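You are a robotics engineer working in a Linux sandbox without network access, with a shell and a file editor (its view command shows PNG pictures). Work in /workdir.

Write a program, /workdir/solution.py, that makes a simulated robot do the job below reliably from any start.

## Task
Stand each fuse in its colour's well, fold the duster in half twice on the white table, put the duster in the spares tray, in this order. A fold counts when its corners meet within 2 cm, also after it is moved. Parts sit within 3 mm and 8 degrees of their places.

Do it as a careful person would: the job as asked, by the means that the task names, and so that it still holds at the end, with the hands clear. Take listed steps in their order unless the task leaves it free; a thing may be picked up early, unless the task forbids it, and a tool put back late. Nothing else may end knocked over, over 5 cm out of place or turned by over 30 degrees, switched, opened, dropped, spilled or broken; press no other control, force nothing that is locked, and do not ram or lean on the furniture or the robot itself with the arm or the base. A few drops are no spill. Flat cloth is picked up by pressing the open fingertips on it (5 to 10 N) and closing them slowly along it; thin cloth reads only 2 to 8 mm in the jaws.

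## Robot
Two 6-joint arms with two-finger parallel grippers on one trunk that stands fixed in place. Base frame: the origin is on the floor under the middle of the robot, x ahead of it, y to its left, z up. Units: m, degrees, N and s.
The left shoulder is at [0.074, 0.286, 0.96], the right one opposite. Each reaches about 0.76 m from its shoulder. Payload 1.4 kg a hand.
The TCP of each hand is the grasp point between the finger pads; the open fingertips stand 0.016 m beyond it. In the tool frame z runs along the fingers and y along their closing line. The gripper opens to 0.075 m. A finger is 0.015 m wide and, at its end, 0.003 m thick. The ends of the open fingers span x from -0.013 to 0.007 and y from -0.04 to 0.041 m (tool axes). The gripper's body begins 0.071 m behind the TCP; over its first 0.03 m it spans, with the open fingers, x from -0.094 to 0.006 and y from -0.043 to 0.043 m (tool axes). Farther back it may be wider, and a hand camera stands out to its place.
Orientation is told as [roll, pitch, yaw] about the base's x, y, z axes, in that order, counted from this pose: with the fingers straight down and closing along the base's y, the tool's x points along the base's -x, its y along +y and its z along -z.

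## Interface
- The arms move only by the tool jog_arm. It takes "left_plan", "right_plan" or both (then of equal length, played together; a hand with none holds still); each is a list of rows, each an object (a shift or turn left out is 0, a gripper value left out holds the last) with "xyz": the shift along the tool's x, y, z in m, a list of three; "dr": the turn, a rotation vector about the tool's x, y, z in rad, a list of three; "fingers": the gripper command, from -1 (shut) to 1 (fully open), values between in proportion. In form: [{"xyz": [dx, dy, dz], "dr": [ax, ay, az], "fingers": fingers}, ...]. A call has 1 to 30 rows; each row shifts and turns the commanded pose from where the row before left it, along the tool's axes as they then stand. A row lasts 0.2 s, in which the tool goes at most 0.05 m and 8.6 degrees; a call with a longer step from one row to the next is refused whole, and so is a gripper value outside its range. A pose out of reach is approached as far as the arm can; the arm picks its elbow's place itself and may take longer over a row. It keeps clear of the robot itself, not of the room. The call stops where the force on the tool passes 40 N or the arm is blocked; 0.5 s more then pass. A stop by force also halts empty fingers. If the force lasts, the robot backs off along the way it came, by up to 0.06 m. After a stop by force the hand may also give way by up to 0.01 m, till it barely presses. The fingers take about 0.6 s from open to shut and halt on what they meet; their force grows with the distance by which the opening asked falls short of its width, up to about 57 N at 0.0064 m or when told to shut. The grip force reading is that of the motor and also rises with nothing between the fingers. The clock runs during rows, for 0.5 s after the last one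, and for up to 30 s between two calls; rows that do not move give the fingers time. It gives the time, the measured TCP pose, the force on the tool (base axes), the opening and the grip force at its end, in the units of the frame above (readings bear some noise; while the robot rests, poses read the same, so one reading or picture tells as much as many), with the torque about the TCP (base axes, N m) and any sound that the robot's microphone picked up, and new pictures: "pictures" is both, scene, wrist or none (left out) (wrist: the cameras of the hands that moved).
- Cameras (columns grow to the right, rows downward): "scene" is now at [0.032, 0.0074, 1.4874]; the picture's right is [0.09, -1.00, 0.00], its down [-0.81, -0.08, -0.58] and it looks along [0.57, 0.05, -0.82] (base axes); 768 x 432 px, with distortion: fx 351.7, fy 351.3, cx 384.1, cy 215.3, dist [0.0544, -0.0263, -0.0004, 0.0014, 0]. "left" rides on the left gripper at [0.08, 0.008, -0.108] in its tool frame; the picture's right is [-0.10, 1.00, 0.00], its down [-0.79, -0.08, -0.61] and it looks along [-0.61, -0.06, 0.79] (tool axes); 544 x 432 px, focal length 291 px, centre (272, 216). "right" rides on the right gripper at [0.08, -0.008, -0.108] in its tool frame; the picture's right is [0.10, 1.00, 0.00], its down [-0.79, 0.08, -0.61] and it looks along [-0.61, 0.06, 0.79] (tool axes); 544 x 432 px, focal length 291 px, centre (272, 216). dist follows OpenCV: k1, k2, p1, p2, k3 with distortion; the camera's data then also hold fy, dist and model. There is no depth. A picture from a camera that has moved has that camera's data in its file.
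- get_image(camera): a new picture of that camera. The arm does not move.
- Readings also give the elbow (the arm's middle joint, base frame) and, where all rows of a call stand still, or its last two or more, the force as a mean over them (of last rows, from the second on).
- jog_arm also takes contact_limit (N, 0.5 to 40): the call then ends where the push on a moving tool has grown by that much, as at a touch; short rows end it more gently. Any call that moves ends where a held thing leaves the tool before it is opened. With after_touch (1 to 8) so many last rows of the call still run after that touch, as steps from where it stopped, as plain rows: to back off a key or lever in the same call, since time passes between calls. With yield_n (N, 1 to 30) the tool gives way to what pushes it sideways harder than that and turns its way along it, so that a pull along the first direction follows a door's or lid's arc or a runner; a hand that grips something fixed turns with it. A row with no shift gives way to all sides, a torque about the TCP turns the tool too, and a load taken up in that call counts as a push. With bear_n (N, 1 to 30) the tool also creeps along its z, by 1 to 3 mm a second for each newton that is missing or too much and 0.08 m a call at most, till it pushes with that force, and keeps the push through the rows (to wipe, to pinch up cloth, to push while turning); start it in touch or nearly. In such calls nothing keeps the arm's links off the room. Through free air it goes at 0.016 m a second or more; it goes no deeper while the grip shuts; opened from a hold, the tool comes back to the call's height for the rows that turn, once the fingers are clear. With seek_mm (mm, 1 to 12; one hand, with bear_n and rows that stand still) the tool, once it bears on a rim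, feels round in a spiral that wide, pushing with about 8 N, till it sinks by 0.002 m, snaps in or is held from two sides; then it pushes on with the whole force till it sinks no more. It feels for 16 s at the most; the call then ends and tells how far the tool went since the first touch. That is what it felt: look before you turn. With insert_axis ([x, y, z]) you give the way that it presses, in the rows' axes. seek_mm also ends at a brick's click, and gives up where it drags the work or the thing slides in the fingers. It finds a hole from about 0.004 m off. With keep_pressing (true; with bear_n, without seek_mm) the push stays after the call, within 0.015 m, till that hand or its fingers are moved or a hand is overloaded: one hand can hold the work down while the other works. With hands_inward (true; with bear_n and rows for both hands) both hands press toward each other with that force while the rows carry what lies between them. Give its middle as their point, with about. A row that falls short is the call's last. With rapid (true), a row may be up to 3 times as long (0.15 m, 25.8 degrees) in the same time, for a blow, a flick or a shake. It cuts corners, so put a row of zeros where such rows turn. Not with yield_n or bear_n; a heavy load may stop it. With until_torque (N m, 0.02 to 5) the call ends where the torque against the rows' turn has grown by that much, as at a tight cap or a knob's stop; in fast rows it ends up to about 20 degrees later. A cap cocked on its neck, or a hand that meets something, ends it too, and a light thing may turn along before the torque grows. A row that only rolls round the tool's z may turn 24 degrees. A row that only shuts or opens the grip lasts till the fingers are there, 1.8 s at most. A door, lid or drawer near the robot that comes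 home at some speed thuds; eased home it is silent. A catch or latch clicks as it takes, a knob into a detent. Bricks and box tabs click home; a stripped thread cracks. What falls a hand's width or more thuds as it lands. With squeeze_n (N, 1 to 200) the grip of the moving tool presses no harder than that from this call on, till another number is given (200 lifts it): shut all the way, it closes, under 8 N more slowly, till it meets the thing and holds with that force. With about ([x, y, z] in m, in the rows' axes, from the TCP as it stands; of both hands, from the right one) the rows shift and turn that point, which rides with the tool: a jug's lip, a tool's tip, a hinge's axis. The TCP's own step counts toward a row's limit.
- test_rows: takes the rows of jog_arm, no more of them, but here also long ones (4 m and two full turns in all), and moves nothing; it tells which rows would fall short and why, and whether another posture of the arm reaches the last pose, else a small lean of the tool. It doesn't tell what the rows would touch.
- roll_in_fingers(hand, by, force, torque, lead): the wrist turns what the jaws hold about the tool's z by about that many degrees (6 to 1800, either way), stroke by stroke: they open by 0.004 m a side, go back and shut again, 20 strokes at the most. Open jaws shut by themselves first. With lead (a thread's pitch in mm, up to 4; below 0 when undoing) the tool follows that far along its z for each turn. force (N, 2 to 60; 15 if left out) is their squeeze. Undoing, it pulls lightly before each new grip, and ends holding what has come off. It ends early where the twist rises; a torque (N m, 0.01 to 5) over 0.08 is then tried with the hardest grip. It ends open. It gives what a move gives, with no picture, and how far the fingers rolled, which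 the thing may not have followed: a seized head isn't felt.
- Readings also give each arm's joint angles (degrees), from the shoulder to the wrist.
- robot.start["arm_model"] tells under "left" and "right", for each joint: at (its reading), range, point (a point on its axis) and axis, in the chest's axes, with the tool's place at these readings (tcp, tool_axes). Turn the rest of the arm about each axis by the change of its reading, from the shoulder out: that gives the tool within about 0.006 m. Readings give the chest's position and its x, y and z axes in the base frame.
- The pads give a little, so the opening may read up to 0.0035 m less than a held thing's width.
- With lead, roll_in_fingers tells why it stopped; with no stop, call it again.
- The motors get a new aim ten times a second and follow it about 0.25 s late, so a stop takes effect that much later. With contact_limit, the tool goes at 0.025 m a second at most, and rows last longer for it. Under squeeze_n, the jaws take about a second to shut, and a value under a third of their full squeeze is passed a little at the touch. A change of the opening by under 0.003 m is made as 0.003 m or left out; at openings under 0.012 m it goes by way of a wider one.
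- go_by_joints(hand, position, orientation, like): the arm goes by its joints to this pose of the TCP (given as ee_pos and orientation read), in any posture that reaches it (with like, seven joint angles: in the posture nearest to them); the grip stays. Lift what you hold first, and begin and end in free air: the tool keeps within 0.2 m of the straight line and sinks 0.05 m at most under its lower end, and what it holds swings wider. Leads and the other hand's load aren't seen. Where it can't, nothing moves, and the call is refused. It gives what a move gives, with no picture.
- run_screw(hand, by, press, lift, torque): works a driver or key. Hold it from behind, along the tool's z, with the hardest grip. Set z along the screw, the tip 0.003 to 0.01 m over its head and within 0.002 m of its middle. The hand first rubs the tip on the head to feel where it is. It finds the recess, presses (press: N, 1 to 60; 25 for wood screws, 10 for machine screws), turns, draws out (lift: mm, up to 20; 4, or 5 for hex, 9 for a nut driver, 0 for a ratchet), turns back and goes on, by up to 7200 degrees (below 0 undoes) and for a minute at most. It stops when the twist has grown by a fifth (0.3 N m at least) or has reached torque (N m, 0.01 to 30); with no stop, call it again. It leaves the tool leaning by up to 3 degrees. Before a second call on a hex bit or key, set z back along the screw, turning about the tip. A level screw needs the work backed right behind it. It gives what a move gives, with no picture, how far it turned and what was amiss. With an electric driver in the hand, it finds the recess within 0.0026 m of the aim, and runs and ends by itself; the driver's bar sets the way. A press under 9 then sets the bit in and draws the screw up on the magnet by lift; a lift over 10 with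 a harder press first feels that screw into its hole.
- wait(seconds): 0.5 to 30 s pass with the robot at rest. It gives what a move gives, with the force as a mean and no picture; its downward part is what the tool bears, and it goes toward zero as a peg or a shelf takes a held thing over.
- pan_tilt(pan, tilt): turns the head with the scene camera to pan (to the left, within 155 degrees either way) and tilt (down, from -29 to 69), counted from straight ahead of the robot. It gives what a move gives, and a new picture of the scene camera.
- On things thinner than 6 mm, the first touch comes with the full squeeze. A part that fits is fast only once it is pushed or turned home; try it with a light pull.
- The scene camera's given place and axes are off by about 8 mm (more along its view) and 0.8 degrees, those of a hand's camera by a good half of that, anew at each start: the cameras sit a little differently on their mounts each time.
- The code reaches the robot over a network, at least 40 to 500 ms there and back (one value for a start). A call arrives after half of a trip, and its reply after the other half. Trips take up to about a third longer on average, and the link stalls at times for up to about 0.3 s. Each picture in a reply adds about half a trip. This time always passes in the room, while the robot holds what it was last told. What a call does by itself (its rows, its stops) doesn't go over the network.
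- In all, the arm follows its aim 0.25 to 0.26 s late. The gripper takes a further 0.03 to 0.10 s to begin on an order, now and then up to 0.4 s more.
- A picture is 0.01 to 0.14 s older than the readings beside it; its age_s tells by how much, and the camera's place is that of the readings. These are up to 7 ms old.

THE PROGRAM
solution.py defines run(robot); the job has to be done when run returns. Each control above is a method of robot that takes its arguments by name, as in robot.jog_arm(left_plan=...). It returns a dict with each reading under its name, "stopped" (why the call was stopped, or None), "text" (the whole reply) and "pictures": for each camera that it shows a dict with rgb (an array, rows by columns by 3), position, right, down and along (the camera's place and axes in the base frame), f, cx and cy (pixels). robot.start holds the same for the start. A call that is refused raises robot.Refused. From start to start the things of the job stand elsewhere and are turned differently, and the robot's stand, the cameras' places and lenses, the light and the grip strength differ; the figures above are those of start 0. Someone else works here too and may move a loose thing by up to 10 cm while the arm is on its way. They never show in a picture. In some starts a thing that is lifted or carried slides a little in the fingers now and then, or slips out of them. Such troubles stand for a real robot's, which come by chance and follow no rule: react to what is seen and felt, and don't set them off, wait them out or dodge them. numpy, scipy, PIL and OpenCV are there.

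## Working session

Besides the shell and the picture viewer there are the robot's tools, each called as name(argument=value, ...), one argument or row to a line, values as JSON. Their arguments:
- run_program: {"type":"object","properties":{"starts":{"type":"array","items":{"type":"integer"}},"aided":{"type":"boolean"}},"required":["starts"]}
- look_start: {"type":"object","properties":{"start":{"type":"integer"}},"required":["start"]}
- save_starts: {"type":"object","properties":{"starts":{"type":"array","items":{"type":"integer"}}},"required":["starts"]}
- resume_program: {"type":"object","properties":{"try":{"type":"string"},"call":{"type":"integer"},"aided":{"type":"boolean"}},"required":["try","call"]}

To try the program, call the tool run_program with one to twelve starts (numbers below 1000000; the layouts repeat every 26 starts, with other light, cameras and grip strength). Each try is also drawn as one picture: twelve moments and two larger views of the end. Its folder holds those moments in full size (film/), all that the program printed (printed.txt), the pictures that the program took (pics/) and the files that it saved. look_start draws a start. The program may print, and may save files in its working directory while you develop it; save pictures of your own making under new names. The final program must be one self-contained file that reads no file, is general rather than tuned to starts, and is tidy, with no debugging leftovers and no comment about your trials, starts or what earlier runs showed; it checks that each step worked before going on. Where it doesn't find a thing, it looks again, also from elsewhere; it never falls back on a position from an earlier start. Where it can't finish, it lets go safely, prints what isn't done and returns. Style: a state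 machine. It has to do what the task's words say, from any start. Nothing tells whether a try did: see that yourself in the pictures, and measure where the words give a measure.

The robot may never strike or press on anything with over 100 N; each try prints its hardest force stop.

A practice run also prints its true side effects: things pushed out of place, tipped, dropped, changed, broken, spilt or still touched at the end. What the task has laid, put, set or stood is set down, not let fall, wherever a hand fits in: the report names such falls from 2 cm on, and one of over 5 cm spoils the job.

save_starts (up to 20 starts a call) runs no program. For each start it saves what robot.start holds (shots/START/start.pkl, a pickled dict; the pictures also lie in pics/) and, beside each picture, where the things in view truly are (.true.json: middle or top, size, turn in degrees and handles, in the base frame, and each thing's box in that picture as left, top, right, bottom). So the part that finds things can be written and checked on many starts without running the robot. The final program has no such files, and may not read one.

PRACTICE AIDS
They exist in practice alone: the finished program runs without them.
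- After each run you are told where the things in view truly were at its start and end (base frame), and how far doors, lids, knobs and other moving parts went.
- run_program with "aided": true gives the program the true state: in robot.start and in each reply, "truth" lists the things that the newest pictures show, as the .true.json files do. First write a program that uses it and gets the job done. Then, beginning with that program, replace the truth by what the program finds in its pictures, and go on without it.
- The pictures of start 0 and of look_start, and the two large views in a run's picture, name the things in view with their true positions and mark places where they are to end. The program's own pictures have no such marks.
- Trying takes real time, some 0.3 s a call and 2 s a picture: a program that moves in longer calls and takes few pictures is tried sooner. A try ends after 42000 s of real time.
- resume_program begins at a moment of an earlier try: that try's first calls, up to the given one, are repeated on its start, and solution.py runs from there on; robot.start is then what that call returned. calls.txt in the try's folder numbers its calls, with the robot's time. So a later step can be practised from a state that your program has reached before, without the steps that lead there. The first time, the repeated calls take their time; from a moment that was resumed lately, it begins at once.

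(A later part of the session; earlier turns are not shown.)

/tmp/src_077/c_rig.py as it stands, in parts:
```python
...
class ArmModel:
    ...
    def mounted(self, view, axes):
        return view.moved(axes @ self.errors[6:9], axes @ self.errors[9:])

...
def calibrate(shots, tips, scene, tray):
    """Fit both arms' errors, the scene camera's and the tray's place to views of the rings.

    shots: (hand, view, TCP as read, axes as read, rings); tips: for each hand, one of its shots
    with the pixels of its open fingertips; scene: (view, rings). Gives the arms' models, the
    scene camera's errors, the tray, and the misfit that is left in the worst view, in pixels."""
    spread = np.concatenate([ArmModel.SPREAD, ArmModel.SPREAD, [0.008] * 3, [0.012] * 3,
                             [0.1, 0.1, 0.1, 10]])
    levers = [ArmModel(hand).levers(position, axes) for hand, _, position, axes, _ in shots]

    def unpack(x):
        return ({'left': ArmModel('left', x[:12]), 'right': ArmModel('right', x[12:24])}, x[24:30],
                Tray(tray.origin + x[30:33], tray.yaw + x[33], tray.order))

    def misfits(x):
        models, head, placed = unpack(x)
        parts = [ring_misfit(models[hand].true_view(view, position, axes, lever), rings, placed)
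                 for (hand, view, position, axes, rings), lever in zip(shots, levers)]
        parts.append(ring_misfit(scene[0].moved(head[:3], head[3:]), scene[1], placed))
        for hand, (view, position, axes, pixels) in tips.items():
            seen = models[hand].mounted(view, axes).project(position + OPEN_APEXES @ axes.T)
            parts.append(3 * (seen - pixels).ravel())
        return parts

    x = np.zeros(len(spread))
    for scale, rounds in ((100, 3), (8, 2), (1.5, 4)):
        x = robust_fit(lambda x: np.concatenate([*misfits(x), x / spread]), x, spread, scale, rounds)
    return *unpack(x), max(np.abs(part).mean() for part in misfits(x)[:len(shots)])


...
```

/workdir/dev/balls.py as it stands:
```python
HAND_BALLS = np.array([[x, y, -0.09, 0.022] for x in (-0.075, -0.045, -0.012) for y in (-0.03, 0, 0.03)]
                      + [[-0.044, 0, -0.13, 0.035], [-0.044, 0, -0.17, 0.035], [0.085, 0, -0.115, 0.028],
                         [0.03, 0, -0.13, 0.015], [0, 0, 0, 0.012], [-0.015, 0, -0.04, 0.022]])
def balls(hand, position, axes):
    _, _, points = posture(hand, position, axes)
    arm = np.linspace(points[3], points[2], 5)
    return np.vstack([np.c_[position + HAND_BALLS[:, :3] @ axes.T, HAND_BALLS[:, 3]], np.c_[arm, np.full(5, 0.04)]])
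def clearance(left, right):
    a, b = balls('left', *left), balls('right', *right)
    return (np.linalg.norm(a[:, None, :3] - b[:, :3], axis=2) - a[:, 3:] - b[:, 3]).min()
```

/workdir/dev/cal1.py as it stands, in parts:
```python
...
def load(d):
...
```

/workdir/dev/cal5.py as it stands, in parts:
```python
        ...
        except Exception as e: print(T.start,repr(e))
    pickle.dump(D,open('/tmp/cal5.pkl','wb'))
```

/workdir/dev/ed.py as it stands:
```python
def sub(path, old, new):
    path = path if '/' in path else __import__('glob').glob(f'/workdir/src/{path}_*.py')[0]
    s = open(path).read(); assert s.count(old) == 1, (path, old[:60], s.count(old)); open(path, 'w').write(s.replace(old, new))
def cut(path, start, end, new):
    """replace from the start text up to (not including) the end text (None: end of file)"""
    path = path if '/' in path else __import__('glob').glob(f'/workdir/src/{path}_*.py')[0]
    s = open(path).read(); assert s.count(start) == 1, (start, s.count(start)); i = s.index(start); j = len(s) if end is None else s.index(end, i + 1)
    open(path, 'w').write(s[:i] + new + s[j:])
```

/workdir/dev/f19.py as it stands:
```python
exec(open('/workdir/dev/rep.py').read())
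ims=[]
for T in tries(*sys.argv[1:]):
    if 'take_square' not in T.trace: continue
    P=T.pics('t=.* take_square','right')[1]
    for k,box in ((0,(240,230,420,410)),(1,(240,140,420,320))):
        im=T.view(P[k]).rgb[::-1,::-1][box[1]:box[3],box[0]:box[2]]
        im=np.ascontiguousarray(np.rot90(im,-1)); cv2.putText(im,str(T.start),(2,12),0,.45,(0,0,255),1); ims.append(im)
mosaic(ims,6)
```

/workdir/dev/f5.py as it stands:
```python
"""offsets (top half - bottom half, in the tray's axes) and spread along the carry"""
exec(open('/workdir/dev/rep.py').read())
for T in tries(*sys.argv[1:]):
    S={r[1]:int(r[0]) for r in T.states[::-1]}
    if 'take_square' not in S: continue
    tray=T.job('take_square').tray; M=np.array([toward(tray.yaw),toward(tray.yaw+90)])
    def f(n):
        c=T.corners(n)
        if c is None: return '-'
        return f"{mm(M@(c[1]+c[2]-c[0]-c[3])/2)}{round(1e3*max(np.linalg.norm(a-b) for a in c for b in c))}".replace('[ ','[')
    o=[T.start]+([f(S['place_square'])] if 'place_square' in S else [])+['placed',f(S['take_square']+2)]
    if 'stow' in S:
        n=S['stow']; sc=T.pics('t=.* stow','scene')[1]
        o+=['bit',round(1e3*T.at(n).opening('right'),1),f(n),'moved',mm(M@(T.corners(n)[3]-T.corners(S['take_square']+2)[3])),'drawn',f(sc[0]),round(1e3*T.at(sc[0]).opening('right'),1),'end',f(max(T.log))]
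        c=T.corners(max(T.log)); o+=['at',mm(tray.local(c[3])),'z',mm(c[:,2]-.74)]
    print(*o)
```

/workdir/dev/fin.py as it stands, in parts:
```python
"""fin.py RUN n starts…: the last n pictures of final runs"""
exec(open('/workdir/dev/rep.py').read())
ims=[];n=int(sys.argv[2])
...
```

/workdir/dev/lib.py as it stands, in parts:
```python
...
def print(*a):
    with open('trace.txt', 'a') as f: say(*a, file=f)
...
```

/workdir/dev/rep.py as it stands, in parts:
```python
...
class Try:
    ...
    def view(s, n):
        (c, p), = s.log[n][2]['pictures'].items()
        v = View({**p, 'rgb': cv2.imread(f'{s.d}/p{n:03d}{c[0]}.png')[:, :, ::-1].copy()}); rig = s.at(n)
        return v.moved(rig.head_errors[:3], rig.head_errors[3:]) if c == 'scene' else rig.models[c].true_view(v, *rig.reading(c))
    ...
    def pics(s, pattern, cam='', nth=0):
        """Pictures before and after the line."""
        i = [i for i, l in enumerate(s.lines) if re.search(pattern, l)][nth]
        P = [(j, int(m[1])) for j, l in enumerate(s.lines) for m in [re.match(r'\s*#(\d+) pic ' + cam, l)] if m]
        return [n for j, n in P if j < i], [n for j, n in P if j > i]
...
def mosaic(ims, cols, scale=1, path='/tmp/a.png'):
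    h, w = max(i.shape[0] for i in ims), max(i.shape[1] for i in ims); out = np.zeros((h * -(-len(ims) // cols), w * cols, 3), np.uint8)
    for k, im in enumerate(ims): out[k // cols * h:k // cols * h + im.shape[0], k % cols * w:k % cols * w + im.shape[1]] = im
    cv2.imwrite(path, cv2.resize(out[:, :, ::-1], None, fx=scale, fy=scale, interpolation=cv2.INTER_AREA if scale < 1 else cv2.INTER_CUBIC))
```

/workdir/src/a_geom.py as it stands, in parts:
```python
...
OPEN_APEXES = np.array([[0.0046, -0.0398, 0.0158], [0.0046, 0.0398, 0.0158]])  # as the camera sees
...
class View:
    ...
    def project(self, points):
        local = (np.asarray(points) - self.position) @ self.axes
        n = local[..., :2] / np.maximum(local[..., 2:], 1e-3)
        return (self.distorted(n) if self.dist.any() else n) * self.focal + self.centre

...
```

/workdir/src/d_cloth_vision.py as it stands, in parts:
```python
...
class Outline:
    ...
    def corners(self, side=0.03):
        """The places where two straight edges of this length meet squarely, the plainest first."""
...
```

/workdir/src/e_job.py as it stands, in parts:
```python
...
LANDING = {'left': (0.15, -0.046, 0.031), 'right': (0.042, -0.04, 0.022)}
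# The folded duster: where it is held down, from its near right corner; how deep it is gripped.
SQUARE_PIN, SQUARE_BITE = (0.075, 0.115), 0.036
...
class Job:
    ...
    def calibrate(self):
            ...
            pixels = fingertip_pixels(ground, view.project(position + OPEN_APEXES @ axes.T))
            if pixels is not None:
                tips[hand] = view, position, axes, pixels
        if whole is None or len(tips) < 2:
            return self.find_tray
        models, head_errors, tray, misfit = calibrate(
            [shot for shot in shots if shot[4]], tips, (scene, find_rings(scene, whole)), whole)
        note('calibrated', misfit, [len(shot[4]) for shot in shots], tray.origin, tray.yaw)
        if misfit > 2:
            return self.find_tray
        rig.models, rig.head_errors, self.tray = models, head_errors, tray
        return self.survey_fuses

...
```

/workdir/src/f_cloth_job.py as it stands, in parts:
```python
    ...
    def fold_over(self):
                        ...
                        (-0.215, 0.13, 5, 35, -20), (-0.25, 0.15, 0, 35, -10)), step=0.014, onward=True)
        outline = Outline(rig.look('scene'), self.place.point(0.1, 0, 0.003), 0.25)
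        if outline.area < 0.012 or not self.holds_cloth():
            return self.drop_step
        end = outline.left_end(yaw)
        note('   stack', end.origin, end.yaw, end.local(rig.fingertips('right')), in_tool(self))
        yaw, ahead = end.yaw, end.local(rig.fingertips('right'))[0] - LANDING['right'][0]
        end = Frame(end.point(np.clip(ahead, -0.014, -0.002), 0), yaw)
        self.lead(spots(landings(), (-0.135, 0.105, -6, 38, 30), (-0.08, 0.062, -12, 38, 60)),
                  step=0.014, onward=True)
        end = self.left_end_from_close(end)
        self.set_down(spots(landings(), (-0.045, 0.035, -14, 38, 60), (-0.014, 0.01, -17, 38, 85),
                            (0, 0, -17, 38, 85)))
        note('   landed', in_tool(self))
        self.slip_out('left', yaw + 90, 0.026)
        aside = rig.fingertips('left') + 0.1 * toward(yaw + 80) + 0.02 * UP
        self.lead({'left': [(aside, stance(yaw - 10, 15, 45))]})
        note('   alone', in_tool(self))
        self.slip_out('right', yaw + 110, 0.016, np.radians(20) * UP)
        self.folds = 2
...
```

View /tmp/a.png

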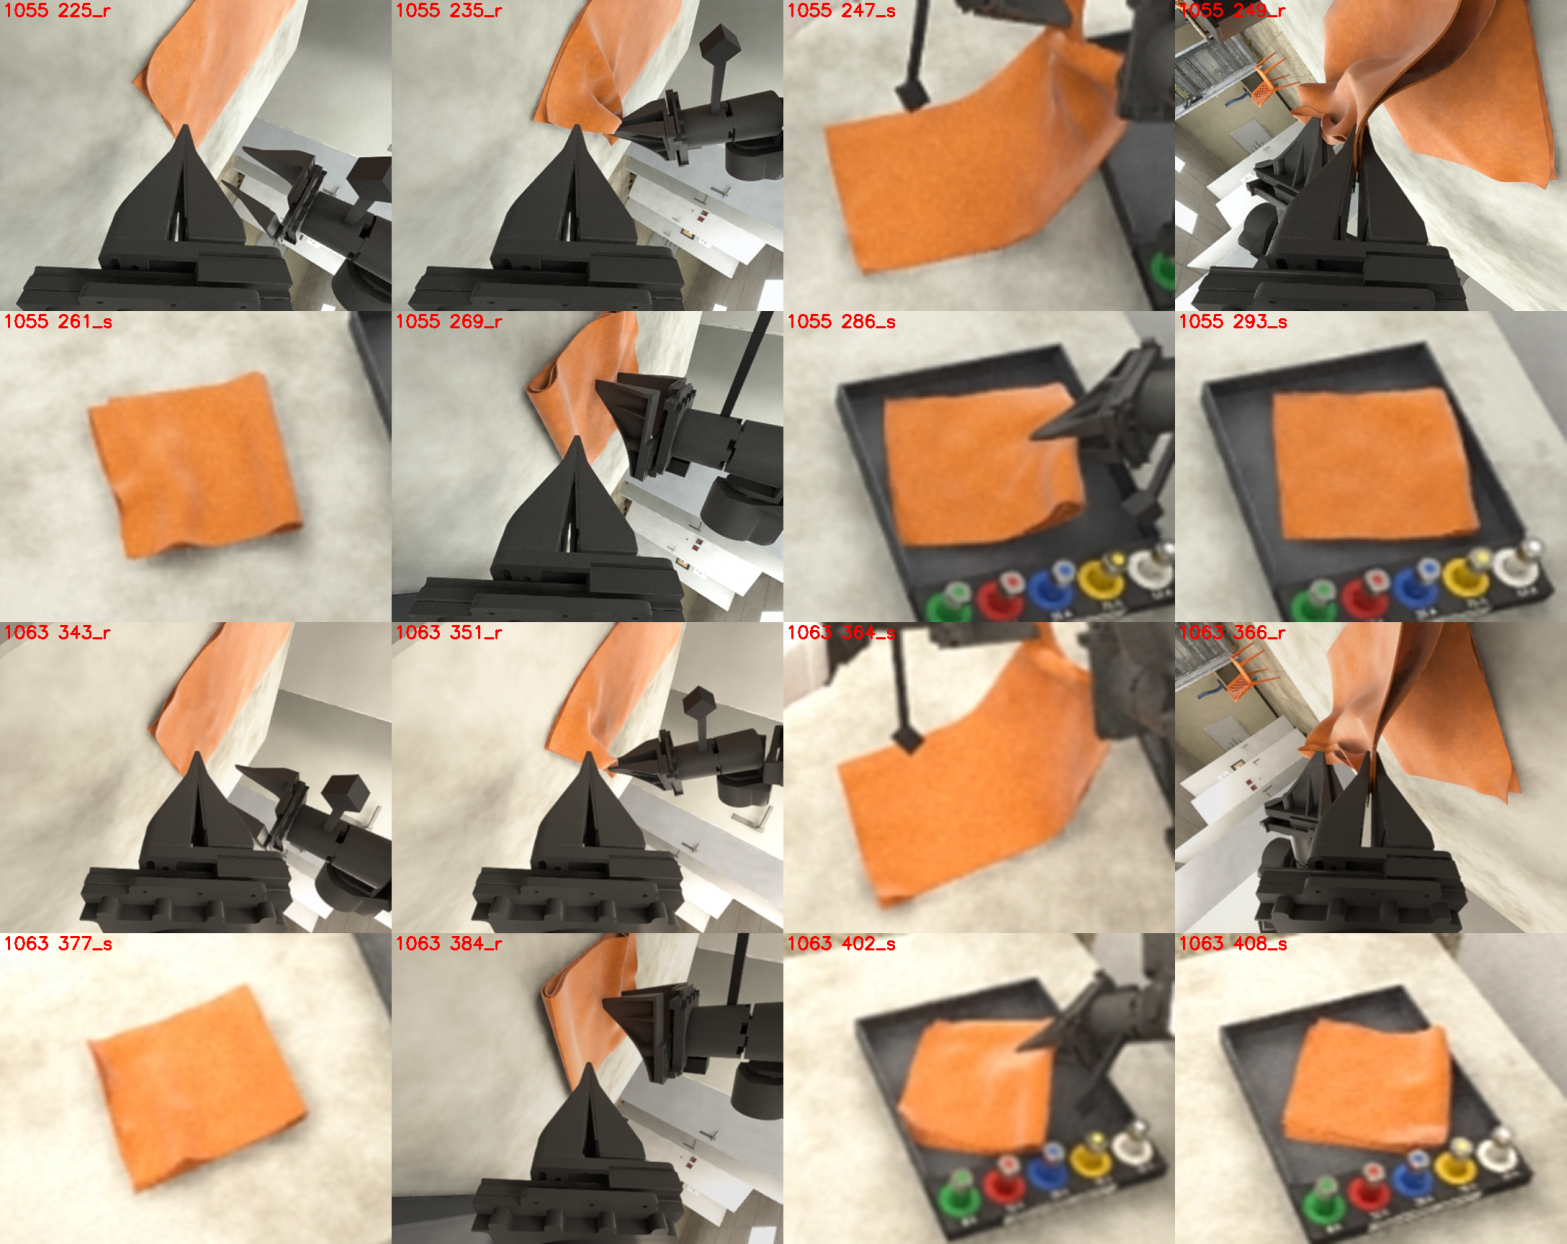

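```bash
cd /workdir; cat dev/al2.sh; cat dev/w1.py; cat dev/w2.py; for r in 75 77; do sh dev/al2.sh $r; done
```

```text
python dev/f15.py $1; python dev/f14.py $1 | grep -v '^[ms][ed]';  python dev/f5.py $1 | sed 's/ at .*//; s/moved \[[^]]*\] //'; python dev/f19.py $1
def survey_fuses(self): return self.choose_places
Job.survey_fuses = survey_fuses
def pinch_heap(self, old=Job.pinch_heap): return old(self) if self.tries['spread the duster'] < 3 and not self.tries['make the second fold'] else None
Job.pinch_heap = pinch_heap
def place_strip(self, old=Job.place_strip): return old(self) if self.tries['make the second fold'] < 2 else None
Job.place_strip = place_strip
def place_square(self, old=Job.place_square): return old(self) if self.tries['put the duster in the tray'] < 2 and self.tray.clearance(self.duster.origin) > 0 else None
Job.place_square = place_square
TABLE = [dict()]
def drop_step(self, old=Job.drop_step): return old(self) if self.folds < 2 else None
Job.drop_step = drop_step
def pinch_heap(self, old=Job.pinch_heap): return old(self) if self.tries['spread the duster'] < 3 and not self.tries['make the second fold'] else None
Job.pinch_heap = pinch_heap
def place_strip(self, old=Job.place_strip): return old(self) if self.tries['make the second fold'] < 2 else None
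Job.place_strip = place_strip
def place_square(self, old=Job.place_square): return old(self) if self.tries['put the duster in the tray'] < 2 and self.tray.clearance(self.duster.origin) > 0 else None
Job.place_square = place_square
TABLE = [dict()]
def drop_step(self, old=Job.drop_step): return old(self) if self.folds < 2 else None
Job.drop_step = drop_step
 0-3        | 1-2     |start k| widths L M R| close above| L tip-c3   | c0-tip      | R tip-c2    | c1-tip     | span top
-23  -7  -2 |   4  -1 | 872 0 | 194 196 187 | 182 180 |   0 -15  10 |  26   4  21 |   8  17  24 |  15  -5  20 | 338 19
 -3   2   5 |   8   1 | 864 0 | 188 187 190 | 176 185 |   7  -9  17 |  25   2  19 |  11  17  26 |  10 -11   7 | 344 13
 -3   3   9 |  11   3 | 862 0 | 186 188 190 | 179 187 |  33 -18  12 |   1  11  13 |  25  16  28 |   2   1   7 | 338 14
 -2   2  10 |   5   3 | 861 0 | 190 190 191 | 177 188 |  35 -21  19 |  -2  14  16 |  20   5  25 |  -2   4   7 | 344 11
 -1   1   4 |   2   4 | 863 1 | 192 192 192 | 178 190 |  13 -11  15 |  18   6  11 |   9  10  28 |   8  -3   5 | 345 16
  0   3  10 |   7   2 | 867 0 | 191 191 191 | 177 190 |  31 -25  23 |   5  15  17 |   9   7  22 |   8   1   9 | 341 12
  2   2  18 |   5   2 | 877 0 | 186 188 188 | 177 184 |  35 -15  25 |  -3  -1  24 |  23  16  21 |  -5  -9  12 | 343 19
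  8   0   6 |   4   5 | 869 0 | 183 183 185 | 177 181 |  30 -34  21 |   7  21  23 |  17   3  12 |   1  15  28 | 337 16
  8  11   2 |   1   5 | 876 0 | 188 189 188 | 173 183 |   9 -13  20 |  28   9  22 |  10   8  27 |   8  -2   7 | 349 16
 11   8   3 |   3   7 | 859 0 | 184 185 186 | 175 180 |  39 -20  19 |   5   9  19 |  22  18  25 |   3  -3  13 | 338 17
 15  10   2 |   4   3 | 870 0 | 186 185 187 | 177 181 |  22 -17  25 |  21   9  17 |   2   5  25 |  16   2   8 | 347 18
 16   3  13 |   2   6 | 866 0 | 186 185 188 | 174 183 |  34 -14  21 |   0  -2   2 |  24  19  22 |   8  -5  16 | 338 17
start c | bot-stack | tip-bot    | inset  | top-tip | slid   | fin    | 0-3    | 1-2    | z spread
  870 0 |  12  -8 |  22 -32  21 |  21  21 | -23  33 |  -3   0 |   3   2 |   4   6 |   1  -2 |  5  8
  863 0 |   0 -17 |  32 -19  15 |  18  12 | -29  21 |  -4   3 |   8  -1 |  -1  -2 |   0   0 |  7  9
  864 0 |   1 -12 |  30 -22  22 |  24   3 | -26  27 |  -1   0 |   6   4 |  -4   2 |   3  -1 |  6  9
  867 0 |   5  -7 |  28 -33  22 |  25  19 | -34  34 |  -1   1 |  -5   0 |  -1   4 |   1  -6 |  5  9
  859 0 |  -2  -5 |  36 -34  23 |  31  26 | -38  31 |  -2  -1 |   0  -2 |   7   7 |  -4  -7 |  5 10
  866 0 |  -2  -8 |  42 -31  20 |  34  13 | -64  58 | -27  25 |   5   3 |   3   5 |  -3   3 |  5 10
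  862 0 |  -3  -2 |  39 -38  23 |  25  29 | -33  41 |  -1   1 |   6   1 |  -3   2 |   7   4 |  7 12
  861 0 |  -4  -3 |  40 -38  23 |  32  26 | -38  47 |  -3   1 |   5   9 |  -2   3 |   0   4 |  5 13
  876 0 |   2 -12 |  32 -30  22 |  20  18 | -26  26 |  -2  -1 |   8  -3 |   5   9 |  -1  -3 |  7 13
  877 0 | -21 -10 |  50 -23  14 |  36   5 | -44  23 |  -1   0 |   8   0 |  -4   4 |   1 -13 |  5 14
  872 0 |  18 -17 |  20 -21  20 |  31   9 | -68  33 | -21  29 | -27 -17 | -22 -10 |  -3  -2 |  5 45
  869 1 |  10   4 |  36 -43  16 |  38  23 | -51  61 | -13  18 |  -2  -1 |   0   1 |   3  10 |  7 10
859 [0 -2]10 placed [-1  0]9 bit 4.0 [-1  2]10 drawn [2 2]8 3.7 end [3 3]9
861 [3 10]13 placed [4 10]13 bit 6.8 [5 10]13 drawn [2 3]8 6.5 end [3 6]9
862 [6 2]12 placed [5 2]11 bit 3.9 [6 3]11 drawn [5 2]10 3.6 end [5 2]10
863 [8 0]9 placed [7 1]8 bit 6.9 [8 1]8 drawn [2 3]7 6.9 end [3 3]7
864 [5 5]9 placed [6 15]18 bit 7.2 [8 15]19 drawn [12  4]25 7.2 end [10 10]18
866 [5 3]10 placed [5 3]10 bit 6.7 [4 3]9 drawn [0 0]5 6.3 end [0 0]5
867 [-5  0]9 placed [-5  3]10 bit 7.8 [-6  3]11 drawn [-1 22]25 7.5 end [-2 23]27
869 [-2 -1]10 placed [-2 -1]10 bit 6.7 [-2 -1]10 drawn [-3 -1]11 6.7 end [-3 -1]10
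870 [2 2]8 placed [2 2]9 bit 6.4 [4 6]12 drawn [3 1]8 6.2 end [3 5]11
872 [-26 -18]45 placed [-26 -17]45 bit 3.2 [-28 -11]44 drawn [-20  10]29 3.1 end [-20   9]29
876 [8 -3]13 placed [8 -3]12 bit 3.5 [8 -2]12 drawn [6 2]12 3.5 end [6 1]12
877 [8 1]14 placed [7 4]13 bit 3.5 [7 6]15 drawn [13 13]20 3.5 end [15 11]20
 0-3        | 1-2     |start k| widths L M R| close above| L tip-c3   | c0-tip      | R tip-c2    | c1-tip     | span top
 -7   7   7 |   6   9 | 937 0 | 189 190 189 | 180 190 |  24 -20   6 |   8  11  21 |  15  21  18 |   6  -3  14 | 333 19
 -4   1   4 |   3   3 | 940 2 | 186 187 186 | 182 184 |  36 -17  21 |   9  11  19 |  19  10  28 |   3  -1  10 | 349 10
 -4   4   3 |   4   4 | 954 1 | 189 189 189 | 180 188 |   6 -17  15 |  34  13  23 |   7  12  24 |  12  -2  10 | 345 10
 -3   3   5 |   7   6 | 965 0 | 189 190 189 | 179 188 |  29 -24  10 |   6  16  17 |  14  13  28 |   6  -3   5 | 336 16
 -3   3  10 |   9   2 | 948 0 | 187 188 189 | 174 185 |   6 -12   8 |  20   0   4 |   6   8  24 |  15  -1   8 | 349 16
 -2   1   8 |   4   1 | 970 1 | 192 192 193 | 178 190 |  32 -16  20 |   4   1   1 |  19  13  23 |   4  -3  11 | 342 14
 -2   2   7 |   6   3 | 967 1 | 189 192 189 | 177 188 |  21 -11  16 |  16   6  14 |  14   5  29 |   7   1   4 | 350 12
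 -2   5   7 |   8   4 | 976 1 | 187 187 187 | 178 183 |  14  -6  19 |  25   3  21 |  13  21  22 |  15  -4  18 | 340 12
  1   3  10 |   4   5 | 945 0 | 188 189 188 | 183 186 |  29 -29  24 |   6  17  13 |   4  12  32 |  11   1   0 | 336 11
  2   0  12 |   9   3 | 981 0 | 192 192 192 | 181 192 |  34 -14  11 |   3   3  17 |  32  14  18 | -10  -7  13 | 345 14
 11   9  16 |  -1  10 | 942 0 | 185 186 187 | 174 184 |  12 -10  16 |  22   4  16 |  15  15  25 |   5  -6   8 | 347 23
 25   2   4 |   1  12 | 973 1 | 188 189 187 | 184 186 |  47 -29  19 |   9  20   7 |  27  14  18 |   4  11  20 | 333 23
start c | bot-stack | tip-bot    | inset  | top-tip | slid   | fin    | 0-3    | 1-2    | z spread
  940 0 |   0  -4 |  41 -33  25 |  34  19 | -39  31 |   0   0 |   2  -2 |  -4   2 |  -1  -4 |  6  6
  954 0 |   2 -16 |  26 -24  21 |  20  15 | -29  25 |  -1   0 |  -2   1 |  -4   3 |   1  -3 |  6  8
  967 0 |   0  -6 |  34 -34  24 |  23  18 | -32  28 |   0   0 |   3  -6 |  -1   2 |   1  -1 |  6  9
  948 0 |   7 -11 |  24 -30  22 |  25  19 | -20  29 |  -2   0 |   5  -1 |  -4   4 |   5  -2 | 12 11
  965 0 |   0  -8 |  37 -26  13 |  26  16 | -33  24 |  -4   2 |   7  -3 |  -2   2 |   5   2 |  9 11
  970 0 |  -5 -14 |  43 -26  18 |  31  18 | -45  32 |  -8  12 |   6  -7 |  -1   2 |   7  -2 |  5 13
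  981 0 | -23 -13 |  56 -18  15 |  45   1 | -50   9 |  -4  -1 |  10  -9 |  -1   0 |   2  -4 |  8 15
  976 0 |   7 -18 |  23 -25  14 |  24  14 | -26  42 |  -5   4 |   1  13 |  -3   4 |   2   4 | 11 16
  942 0 |  -1 -17 |  36 -19  15 |  30  -1 | -34  11 |  -3  -1 |   6  -7 |   2  10 |  -2 -10 | 14 18
  945 0 |   7  -4 |  30 -29  27 |  17  -3 | -41  20 |  -5   1 |  -6 -10 |   0   3 |  -4 -11 |  3 19
  937 0 |  -9 -17 |  38 -17   7 |  28  21 | -37  47 |  -6   3 |   7  27 |  -2   3 |  -2   3 |  8 31
  973 0 |  14  -2 |  22 -38  18 |  37  21 | -50  46 | -10  20 | -18 -11 |  29   2 |   1  -4 |  6 36
937 [3 28]31 placed [6 27]30 bit 4.3 [7 28]31 drawn [9 31]33 4.3 end [12 30]34
940 [2 -2]6 placed [1 1]6 bit 3.6 [2 2]7 drawn [3 7]8 3.6 end [3 7]9
942 [7 -6]18 placed [4 -7]17 bit 3.6 [5 -7]16 drawn [11  2]14 3.6 end [12  3]15
945 [-5 -11]19 placed [-9 -3]13 bit 13.6 [-8  1]11 drawn [-5 14]16 13.6 end [-6 15]17
948 [5 0]11 placed [5 0]11 bit 6.6 [5 -1]11 drawn [5 2]10 6.6 end [5 2]11
954 [-2  1]8 placed [-2  1]8 bit 3.4 [-2  2]9 drawn [-2  7]9 3.4 end [-1  7]9
965 [8 -1]11 placed [7 -3]12 bit 6.3 [7 -3]11 drawn [8 0]11 5.9 end [7 4]11
967 [4 -6]9 placed [3 -4]9 bit 6.4 [4 -4]9 drawn [4 2]8 6.4 end [5 2]8
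970 [6 -7]13 placed [6 -7]14 bit 3.3 [5 -3]12 drawn [10 10]17 3.3 end [11 10]17
973 [-18 -12]36 placed [-19 -10]36 bit 3.6 [-19 -10]36 drawn [-21  -3]40 3.6 end [-21   0]40
976 [1 13]16 placed [1 14]17 bit 3.5 [1 14]17 drawn [1 10]14 3.4 end [2 12]16
981 [10 -8]15 placed [9 -9]14 bit 3.8 [10 -2]12 drawn [11 -1]17 3.8 end [11 -2]17
```

```bash
cd /workdir; sed -n '/^class Pinch/,$p' src/d_cloth_vision.py; grep -n "def peek" -A26 dev/wrap.py; grep -n "landed" -B3 -A8 runs/077_start937/trace.txt | cut -c1-250; cat > /tmp/r.py <<'E'
exec(open('/workdir/dev/rep.py').read())
ims=[]
for r,s in ((75,866),(75,869),(77,937),(77,976),(77,967)):
    T=Try(r,s); a,b=T.pics('landed')
    for n in a[-2:]+b[1:3]:
        v=T.view(n); im=v.rgb.copy()
        if im.shape[1]>600:
            x,y=v.project(T.corners(n).mean(0)+[.07,-.07,0]); im=cv2.resize(cv2.getRectSubPix(im,(136,108),(x,y)),None,fx=4,fy=4,interpolation=cv2.INTER_CUBIC)
        cv2.putText(im,f'{s} {n}',(3,22),0,0.8,(255,0,0),2); ims.append(im)
mosaic(ims,4,.68)
E
python /tmp/r.py
```

```text
class Pinch:
    """A way of taking flat cloth: one fingertip pins it down while the outer one sweeps in to it.

    outer is 1 for the finger on the hand's left, -1 for the other, and 0 if both are to sweep."""
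    OPENING, FORCE = 0.052, 7

    def __init__(self, hand, pin, yaw, outer, layers=1):
        self.thickness = layers * PRESSED_LAYER
        self.pin, self.yaw, self.outer = pin + self.thickness * UP, yaw, outer
        for self.lean in range(0, 51, 2):
            spots = self.spot(self.OPENING), self.spot(self.OPENING, 0.025), self.spot(0.02)
            if all(reachable(hand, *tips_at(*spot), elbow=30) for spot in spots):
                break

    def spot(self, opening, rise=0.0):
        """The point between the fingertips, and axes tilted to keep the outer one on the table."""
        span = opening + 0.0046
        tilt = min(np.degrees((self.thickness + 0.00125) / span) - 1, 11)
        axes = stance(self.yaw, self.lean, self.outer * tilt)
        return self.pin + self.outer * axes[:, 1] * span / 2 + rise * UP, axes


35:def peek(job, cams):
36-    for c in cams: job.rig.look(c)
37-    return ''
38-class Spy:
39-    def __init__(s, robot, n=0):
40-        s._r, s.n, s.start, s.Refused, s.log, s.rig = robot, n, robot.start, robot.Refused, {}, None
41-        for t in robot.start.get('truth') or []: TRUTH[t['name']] = t
42-    def __getattr__(s, name):
43-        def call(**kw):
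44-            s.n += 1
45-            r = getattr(s._r, name)(**kw)
46-            for c, p in (r.get('pictures') or {}).items(): cv2.imwrite(f'p{s.n:03d}{c[0]}.png', p['rgb'][:, :, ::-1]); note(f'  #{s.n} pic {c}')
47-            for t in r.get('truth') or []:
48-                TRUTH[t['name']] = t
49-                if t['name'] == 'duster' and s.job.place: truth_note(s.job.place.yaw if s.job.folds else s.job.bench.yaw)
50-            s.log[s.n] = (name, kw, {k: ({c: {a: b for a, b in p.items() if a != 'rgb'} for c, p in v.items()} if k == 'pictures' else v) for k, v in r.items()})
51-            extra = [l[:170] for l in r['text'].split('\n') if l and not any(l.startswith(k) for k in ('clock', 'left_', 'right_', 'chest', 'head', 'left joints', 'right joints'))]
52-            if name == 'jog_arm' and extra: note(f'  #{s.n} !', *extra)
53-            return r
54-        return call
55-def run(robot):
56-    call, blob = RESUME[min(RESUME, key=lambda t: abs(t - robot.start['clock']))] if RESUME else (0, '')
57-    spy = Spy(robot, call); job = spy.job = Job(spy); state = 'find_tray'
58-    if 'TABLE' in globals():
59-        import os, re
60-        m = re.search(r'start(\d+)', os.getcwd()); v = TABLE[int(m[1]) // 26 % len(TABLE) if m else int(os.environ.get('V', 0))]; globals().update(v); note('variant', v)
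61-    if RESUME:
155-  #128 pic left
156-  #129 pic right
157-   aimed {left: [536 102.6 766], right: [430.2 79.8 760.5]} 
158:   landed rel tips [[-12 17 23] [-13 25 28]]
159-TRUTH [[386 88 17] [414 93 43] [411 101 48] [392 84 10]] top 55 | 0-3 [-5 5 7] 1-2 [1 -9 -5] 2-3 [23 12 38] spread 46
160-  #132 pic left
161-   released 
162-   alone rel tips [[-12 17 22] [-13 25 27]]
163-TRUTH [[386 88 17] [407 96 39] [407 103 46] [392 84 10]] top 46 | 0-3 [-5 5 7] 1-2 [-2 -7 -7] 2-3 [19 14 36] spread 43
164-TRUTH [[381 88 8] [380 116 1] [383 114 4] [384 86 6]] top 19 | 0-3 [-2 3 2] 1-2 [-2 3 -3] 2-3 [6 27 -2] spread 31
165-  #136 pic right
166-   released 
```

View /tmp/a.png

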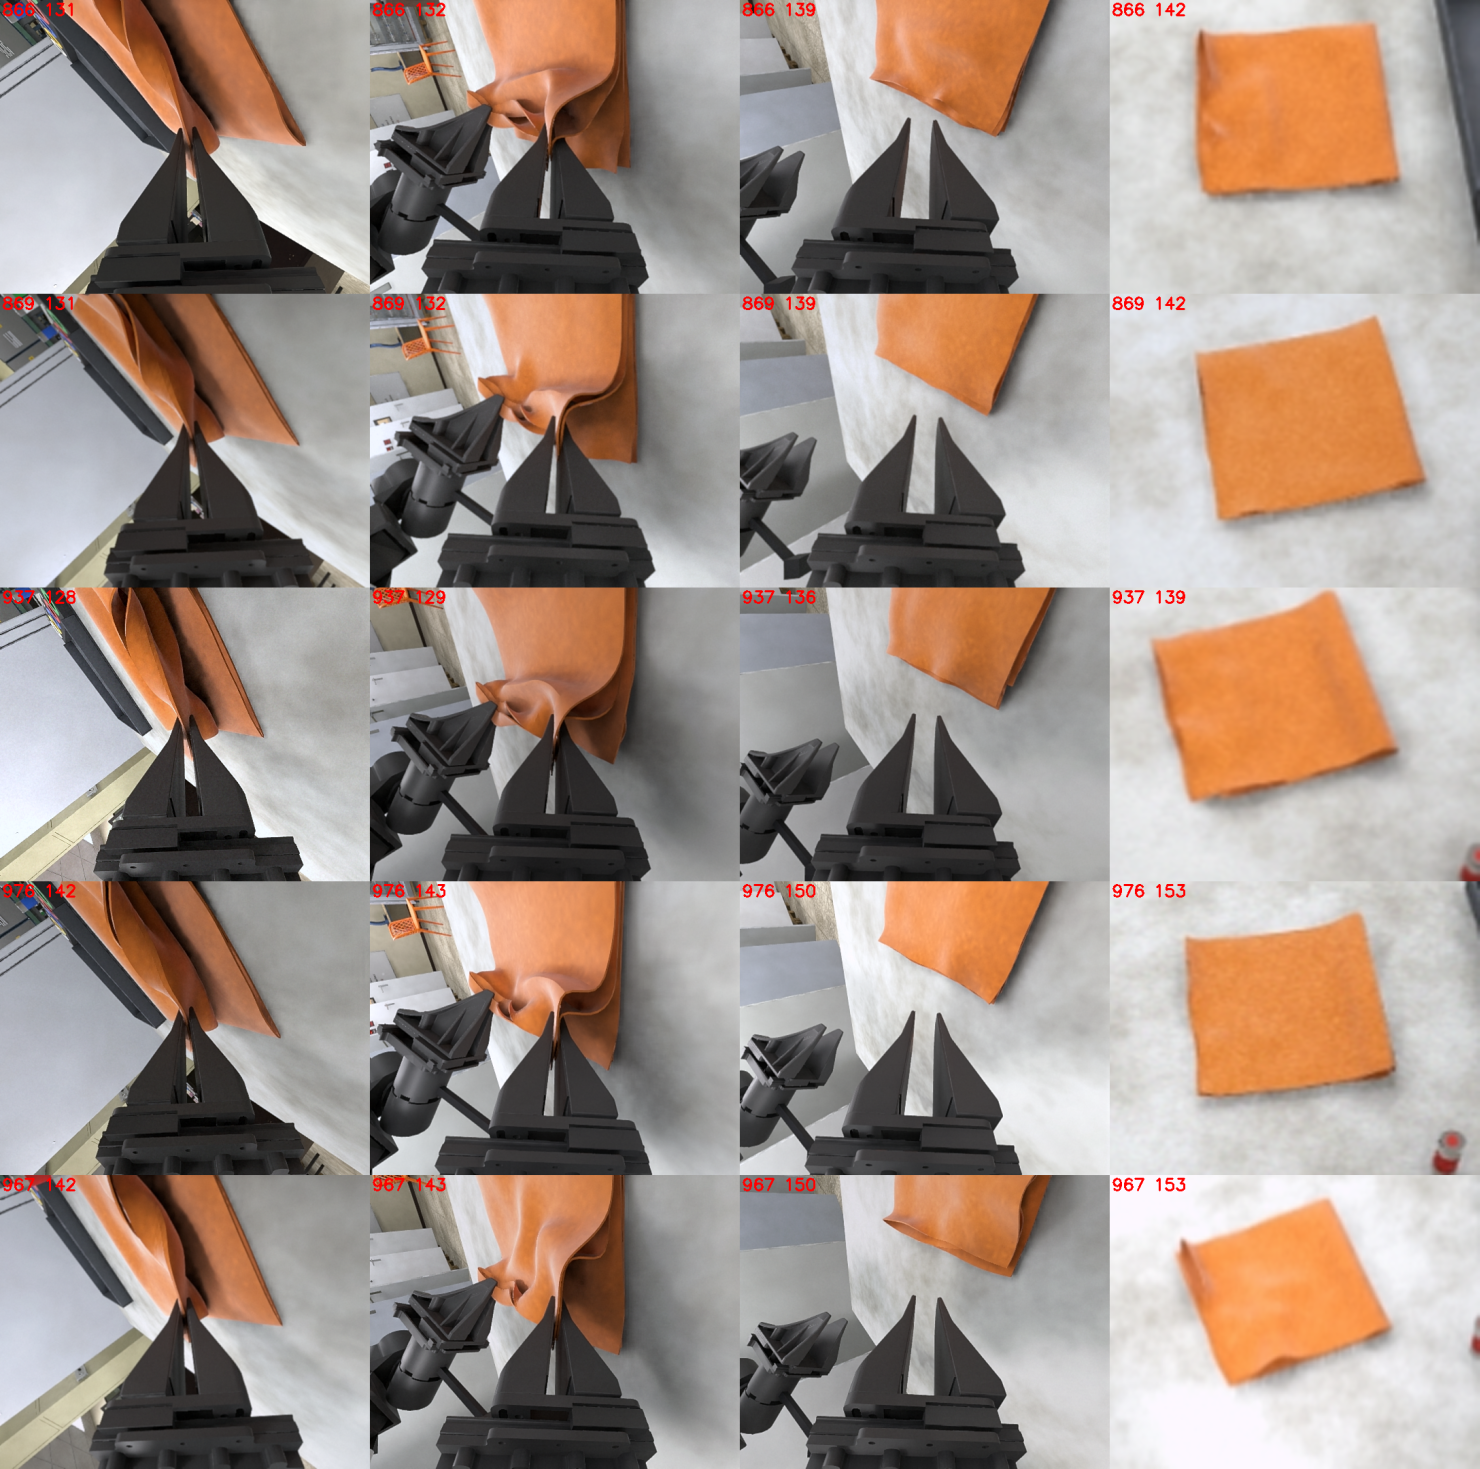

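```bash
cd /workdir; cat > /tmp/r3.py <<'E'
exec(open('/workdir/dev/rep.py').read())
import inspect
D=pickle.load(open('/tmp/cal5.pkl','rb'))
base=re.search(r'def calibrate\(shots.*?\n\n\n',open('/workdir/src/c_rig.py').read(),re.S)[0].replace("((100, 3), (8, 2), (1.5, 4))","((100, 3), (1.5, 3))")
for name,b in (('now',base),('rep9',base.replace("3 * (seen - pixels).ravel()","np.repeat(seen - pixels, 9)")),('rep30',base.replace("3 * (seen - pixels).ravel()","np.repeat(seen - pixels, 30)"))):
  exec(b); N=[]
  for k,(shots,tips,scene,whole,true,old,om) in list(D.items())[::2]:
    m,h,t,mis=calibrate(shots,tips,scene,whole)
    tp=max(np.abs(m[hh].mounted(v,A).project(p+OPEN_APEXES@A.T)-px).max() for hh,(v,p,A,px) in tips.items())
    N.append([*1e3*(t.origin-true.origin),t.yaw-true.yaw,mis,tp])
  print(name,np.mean(N,0).round(2),np.std(N,0).round(2),np.abs(N).max(0).round(2))
E
python /tmp/r3.py
```

```text
now [-4.03  4.53 -0.09 -0.83  0.8   1.85] [5.09 3.96 4.15 0.64 0.26 1.34] [15.63 13.34 14.28  2.26  1.69  4.98]
rep9 [-3.75  4.66  0.03 -0.78  0.82  0.5 ] [5.09 4.1  4.03 0.67 0.27 0.21] [15.62 13.5  14.25  2.09  1.73  1.21]
rep30 [-3.71  4.71  0.07 -0.77  0.83  0.15] [5.14 4.26 3.98 0.69 0.27 0.05] [15.65 13.72 14.16  2.02  1.73  0.3 ]
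```

```bash
cd /workdir; PYTHONPATH=dev python - <<'E'
from ed import *
sub('c', "((100, 3), (8, 2), (1.5, 4))", "((100, 4), (1.5, 3))")
sub('c', "3 * (seen - pixels).ravel()", "np.repeat(seen - pixels, 9)")
sub('e', "if misfit > 2:", "if misfit > 2.5:")
sub('e', """# The folded duster: where""", """TURN_OVER = (-0.135, 0.105), (-0.08, 0.062), (-0.045, 0.035), (-0.014, 0.01)
# The folded duster: where""")
sub('f', "(-0.135, 0.105, -6, 38, 30), (-0.08, 0.062, -12, 38, 60)", "(*TURN_OVER[0], -6, 38, 30), (*TURN_OVER[1], -12, 38, 60)")
sub('f', "(-0.045, 0.035, -14, 38, 60), (-0.014, 0.01, -17, 38, 85)", "(*TURN_OVER[2], -14, 38, 60), (*TURN_OVER[3], -17, 38, 85)")
s=open('dev/w1.py').read()
s=s.replace("TABLE = [dict()]","""def slack(s, r): return dict(LANDING={'left': (0.15, -0.046 - s, 0.031), 'right': (0.042, -0.04 - r, 0.022)},
    TURN_OVER=((-0.135 + s, 0.105 - s), (-0.08 + .7 * s, 0.062 - .4 * s), (-0.045 + .3 * s, 0.035 - .3 * s), (-0.014, 0.01)))
TABLE = [slack(.008, .003), slack(.016, .007), slack(.024, .012)]""")
open('dev/w1.py','w').write(s)
E
python dev/build.py extra=w1; V=0 python dev/mock.py 3 c | tail -2; python -c "
for b in (41,42,43): print(b%3,[b*26+l for l in (1,3,4,5,6,8,9,11,12,14,18,19)])"
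```

```text
2054 lines
Not done: stand the fuses in their wells
time 6.476707458496094
2 [1067, 1069, 1070, 1071, 1072, 1074, 1075, 1077, 1078, 1080, 1084, 1085]
0 [1093, 1095, 1096, 1097, 1098, 1100, 1101, 1103, 1104, 1106, 1110, 1111]
1 [1119, 1121, 1122, 1123, 1124, 1126, 1127, 1129, 1130, 1132, 1136, 1137]
```

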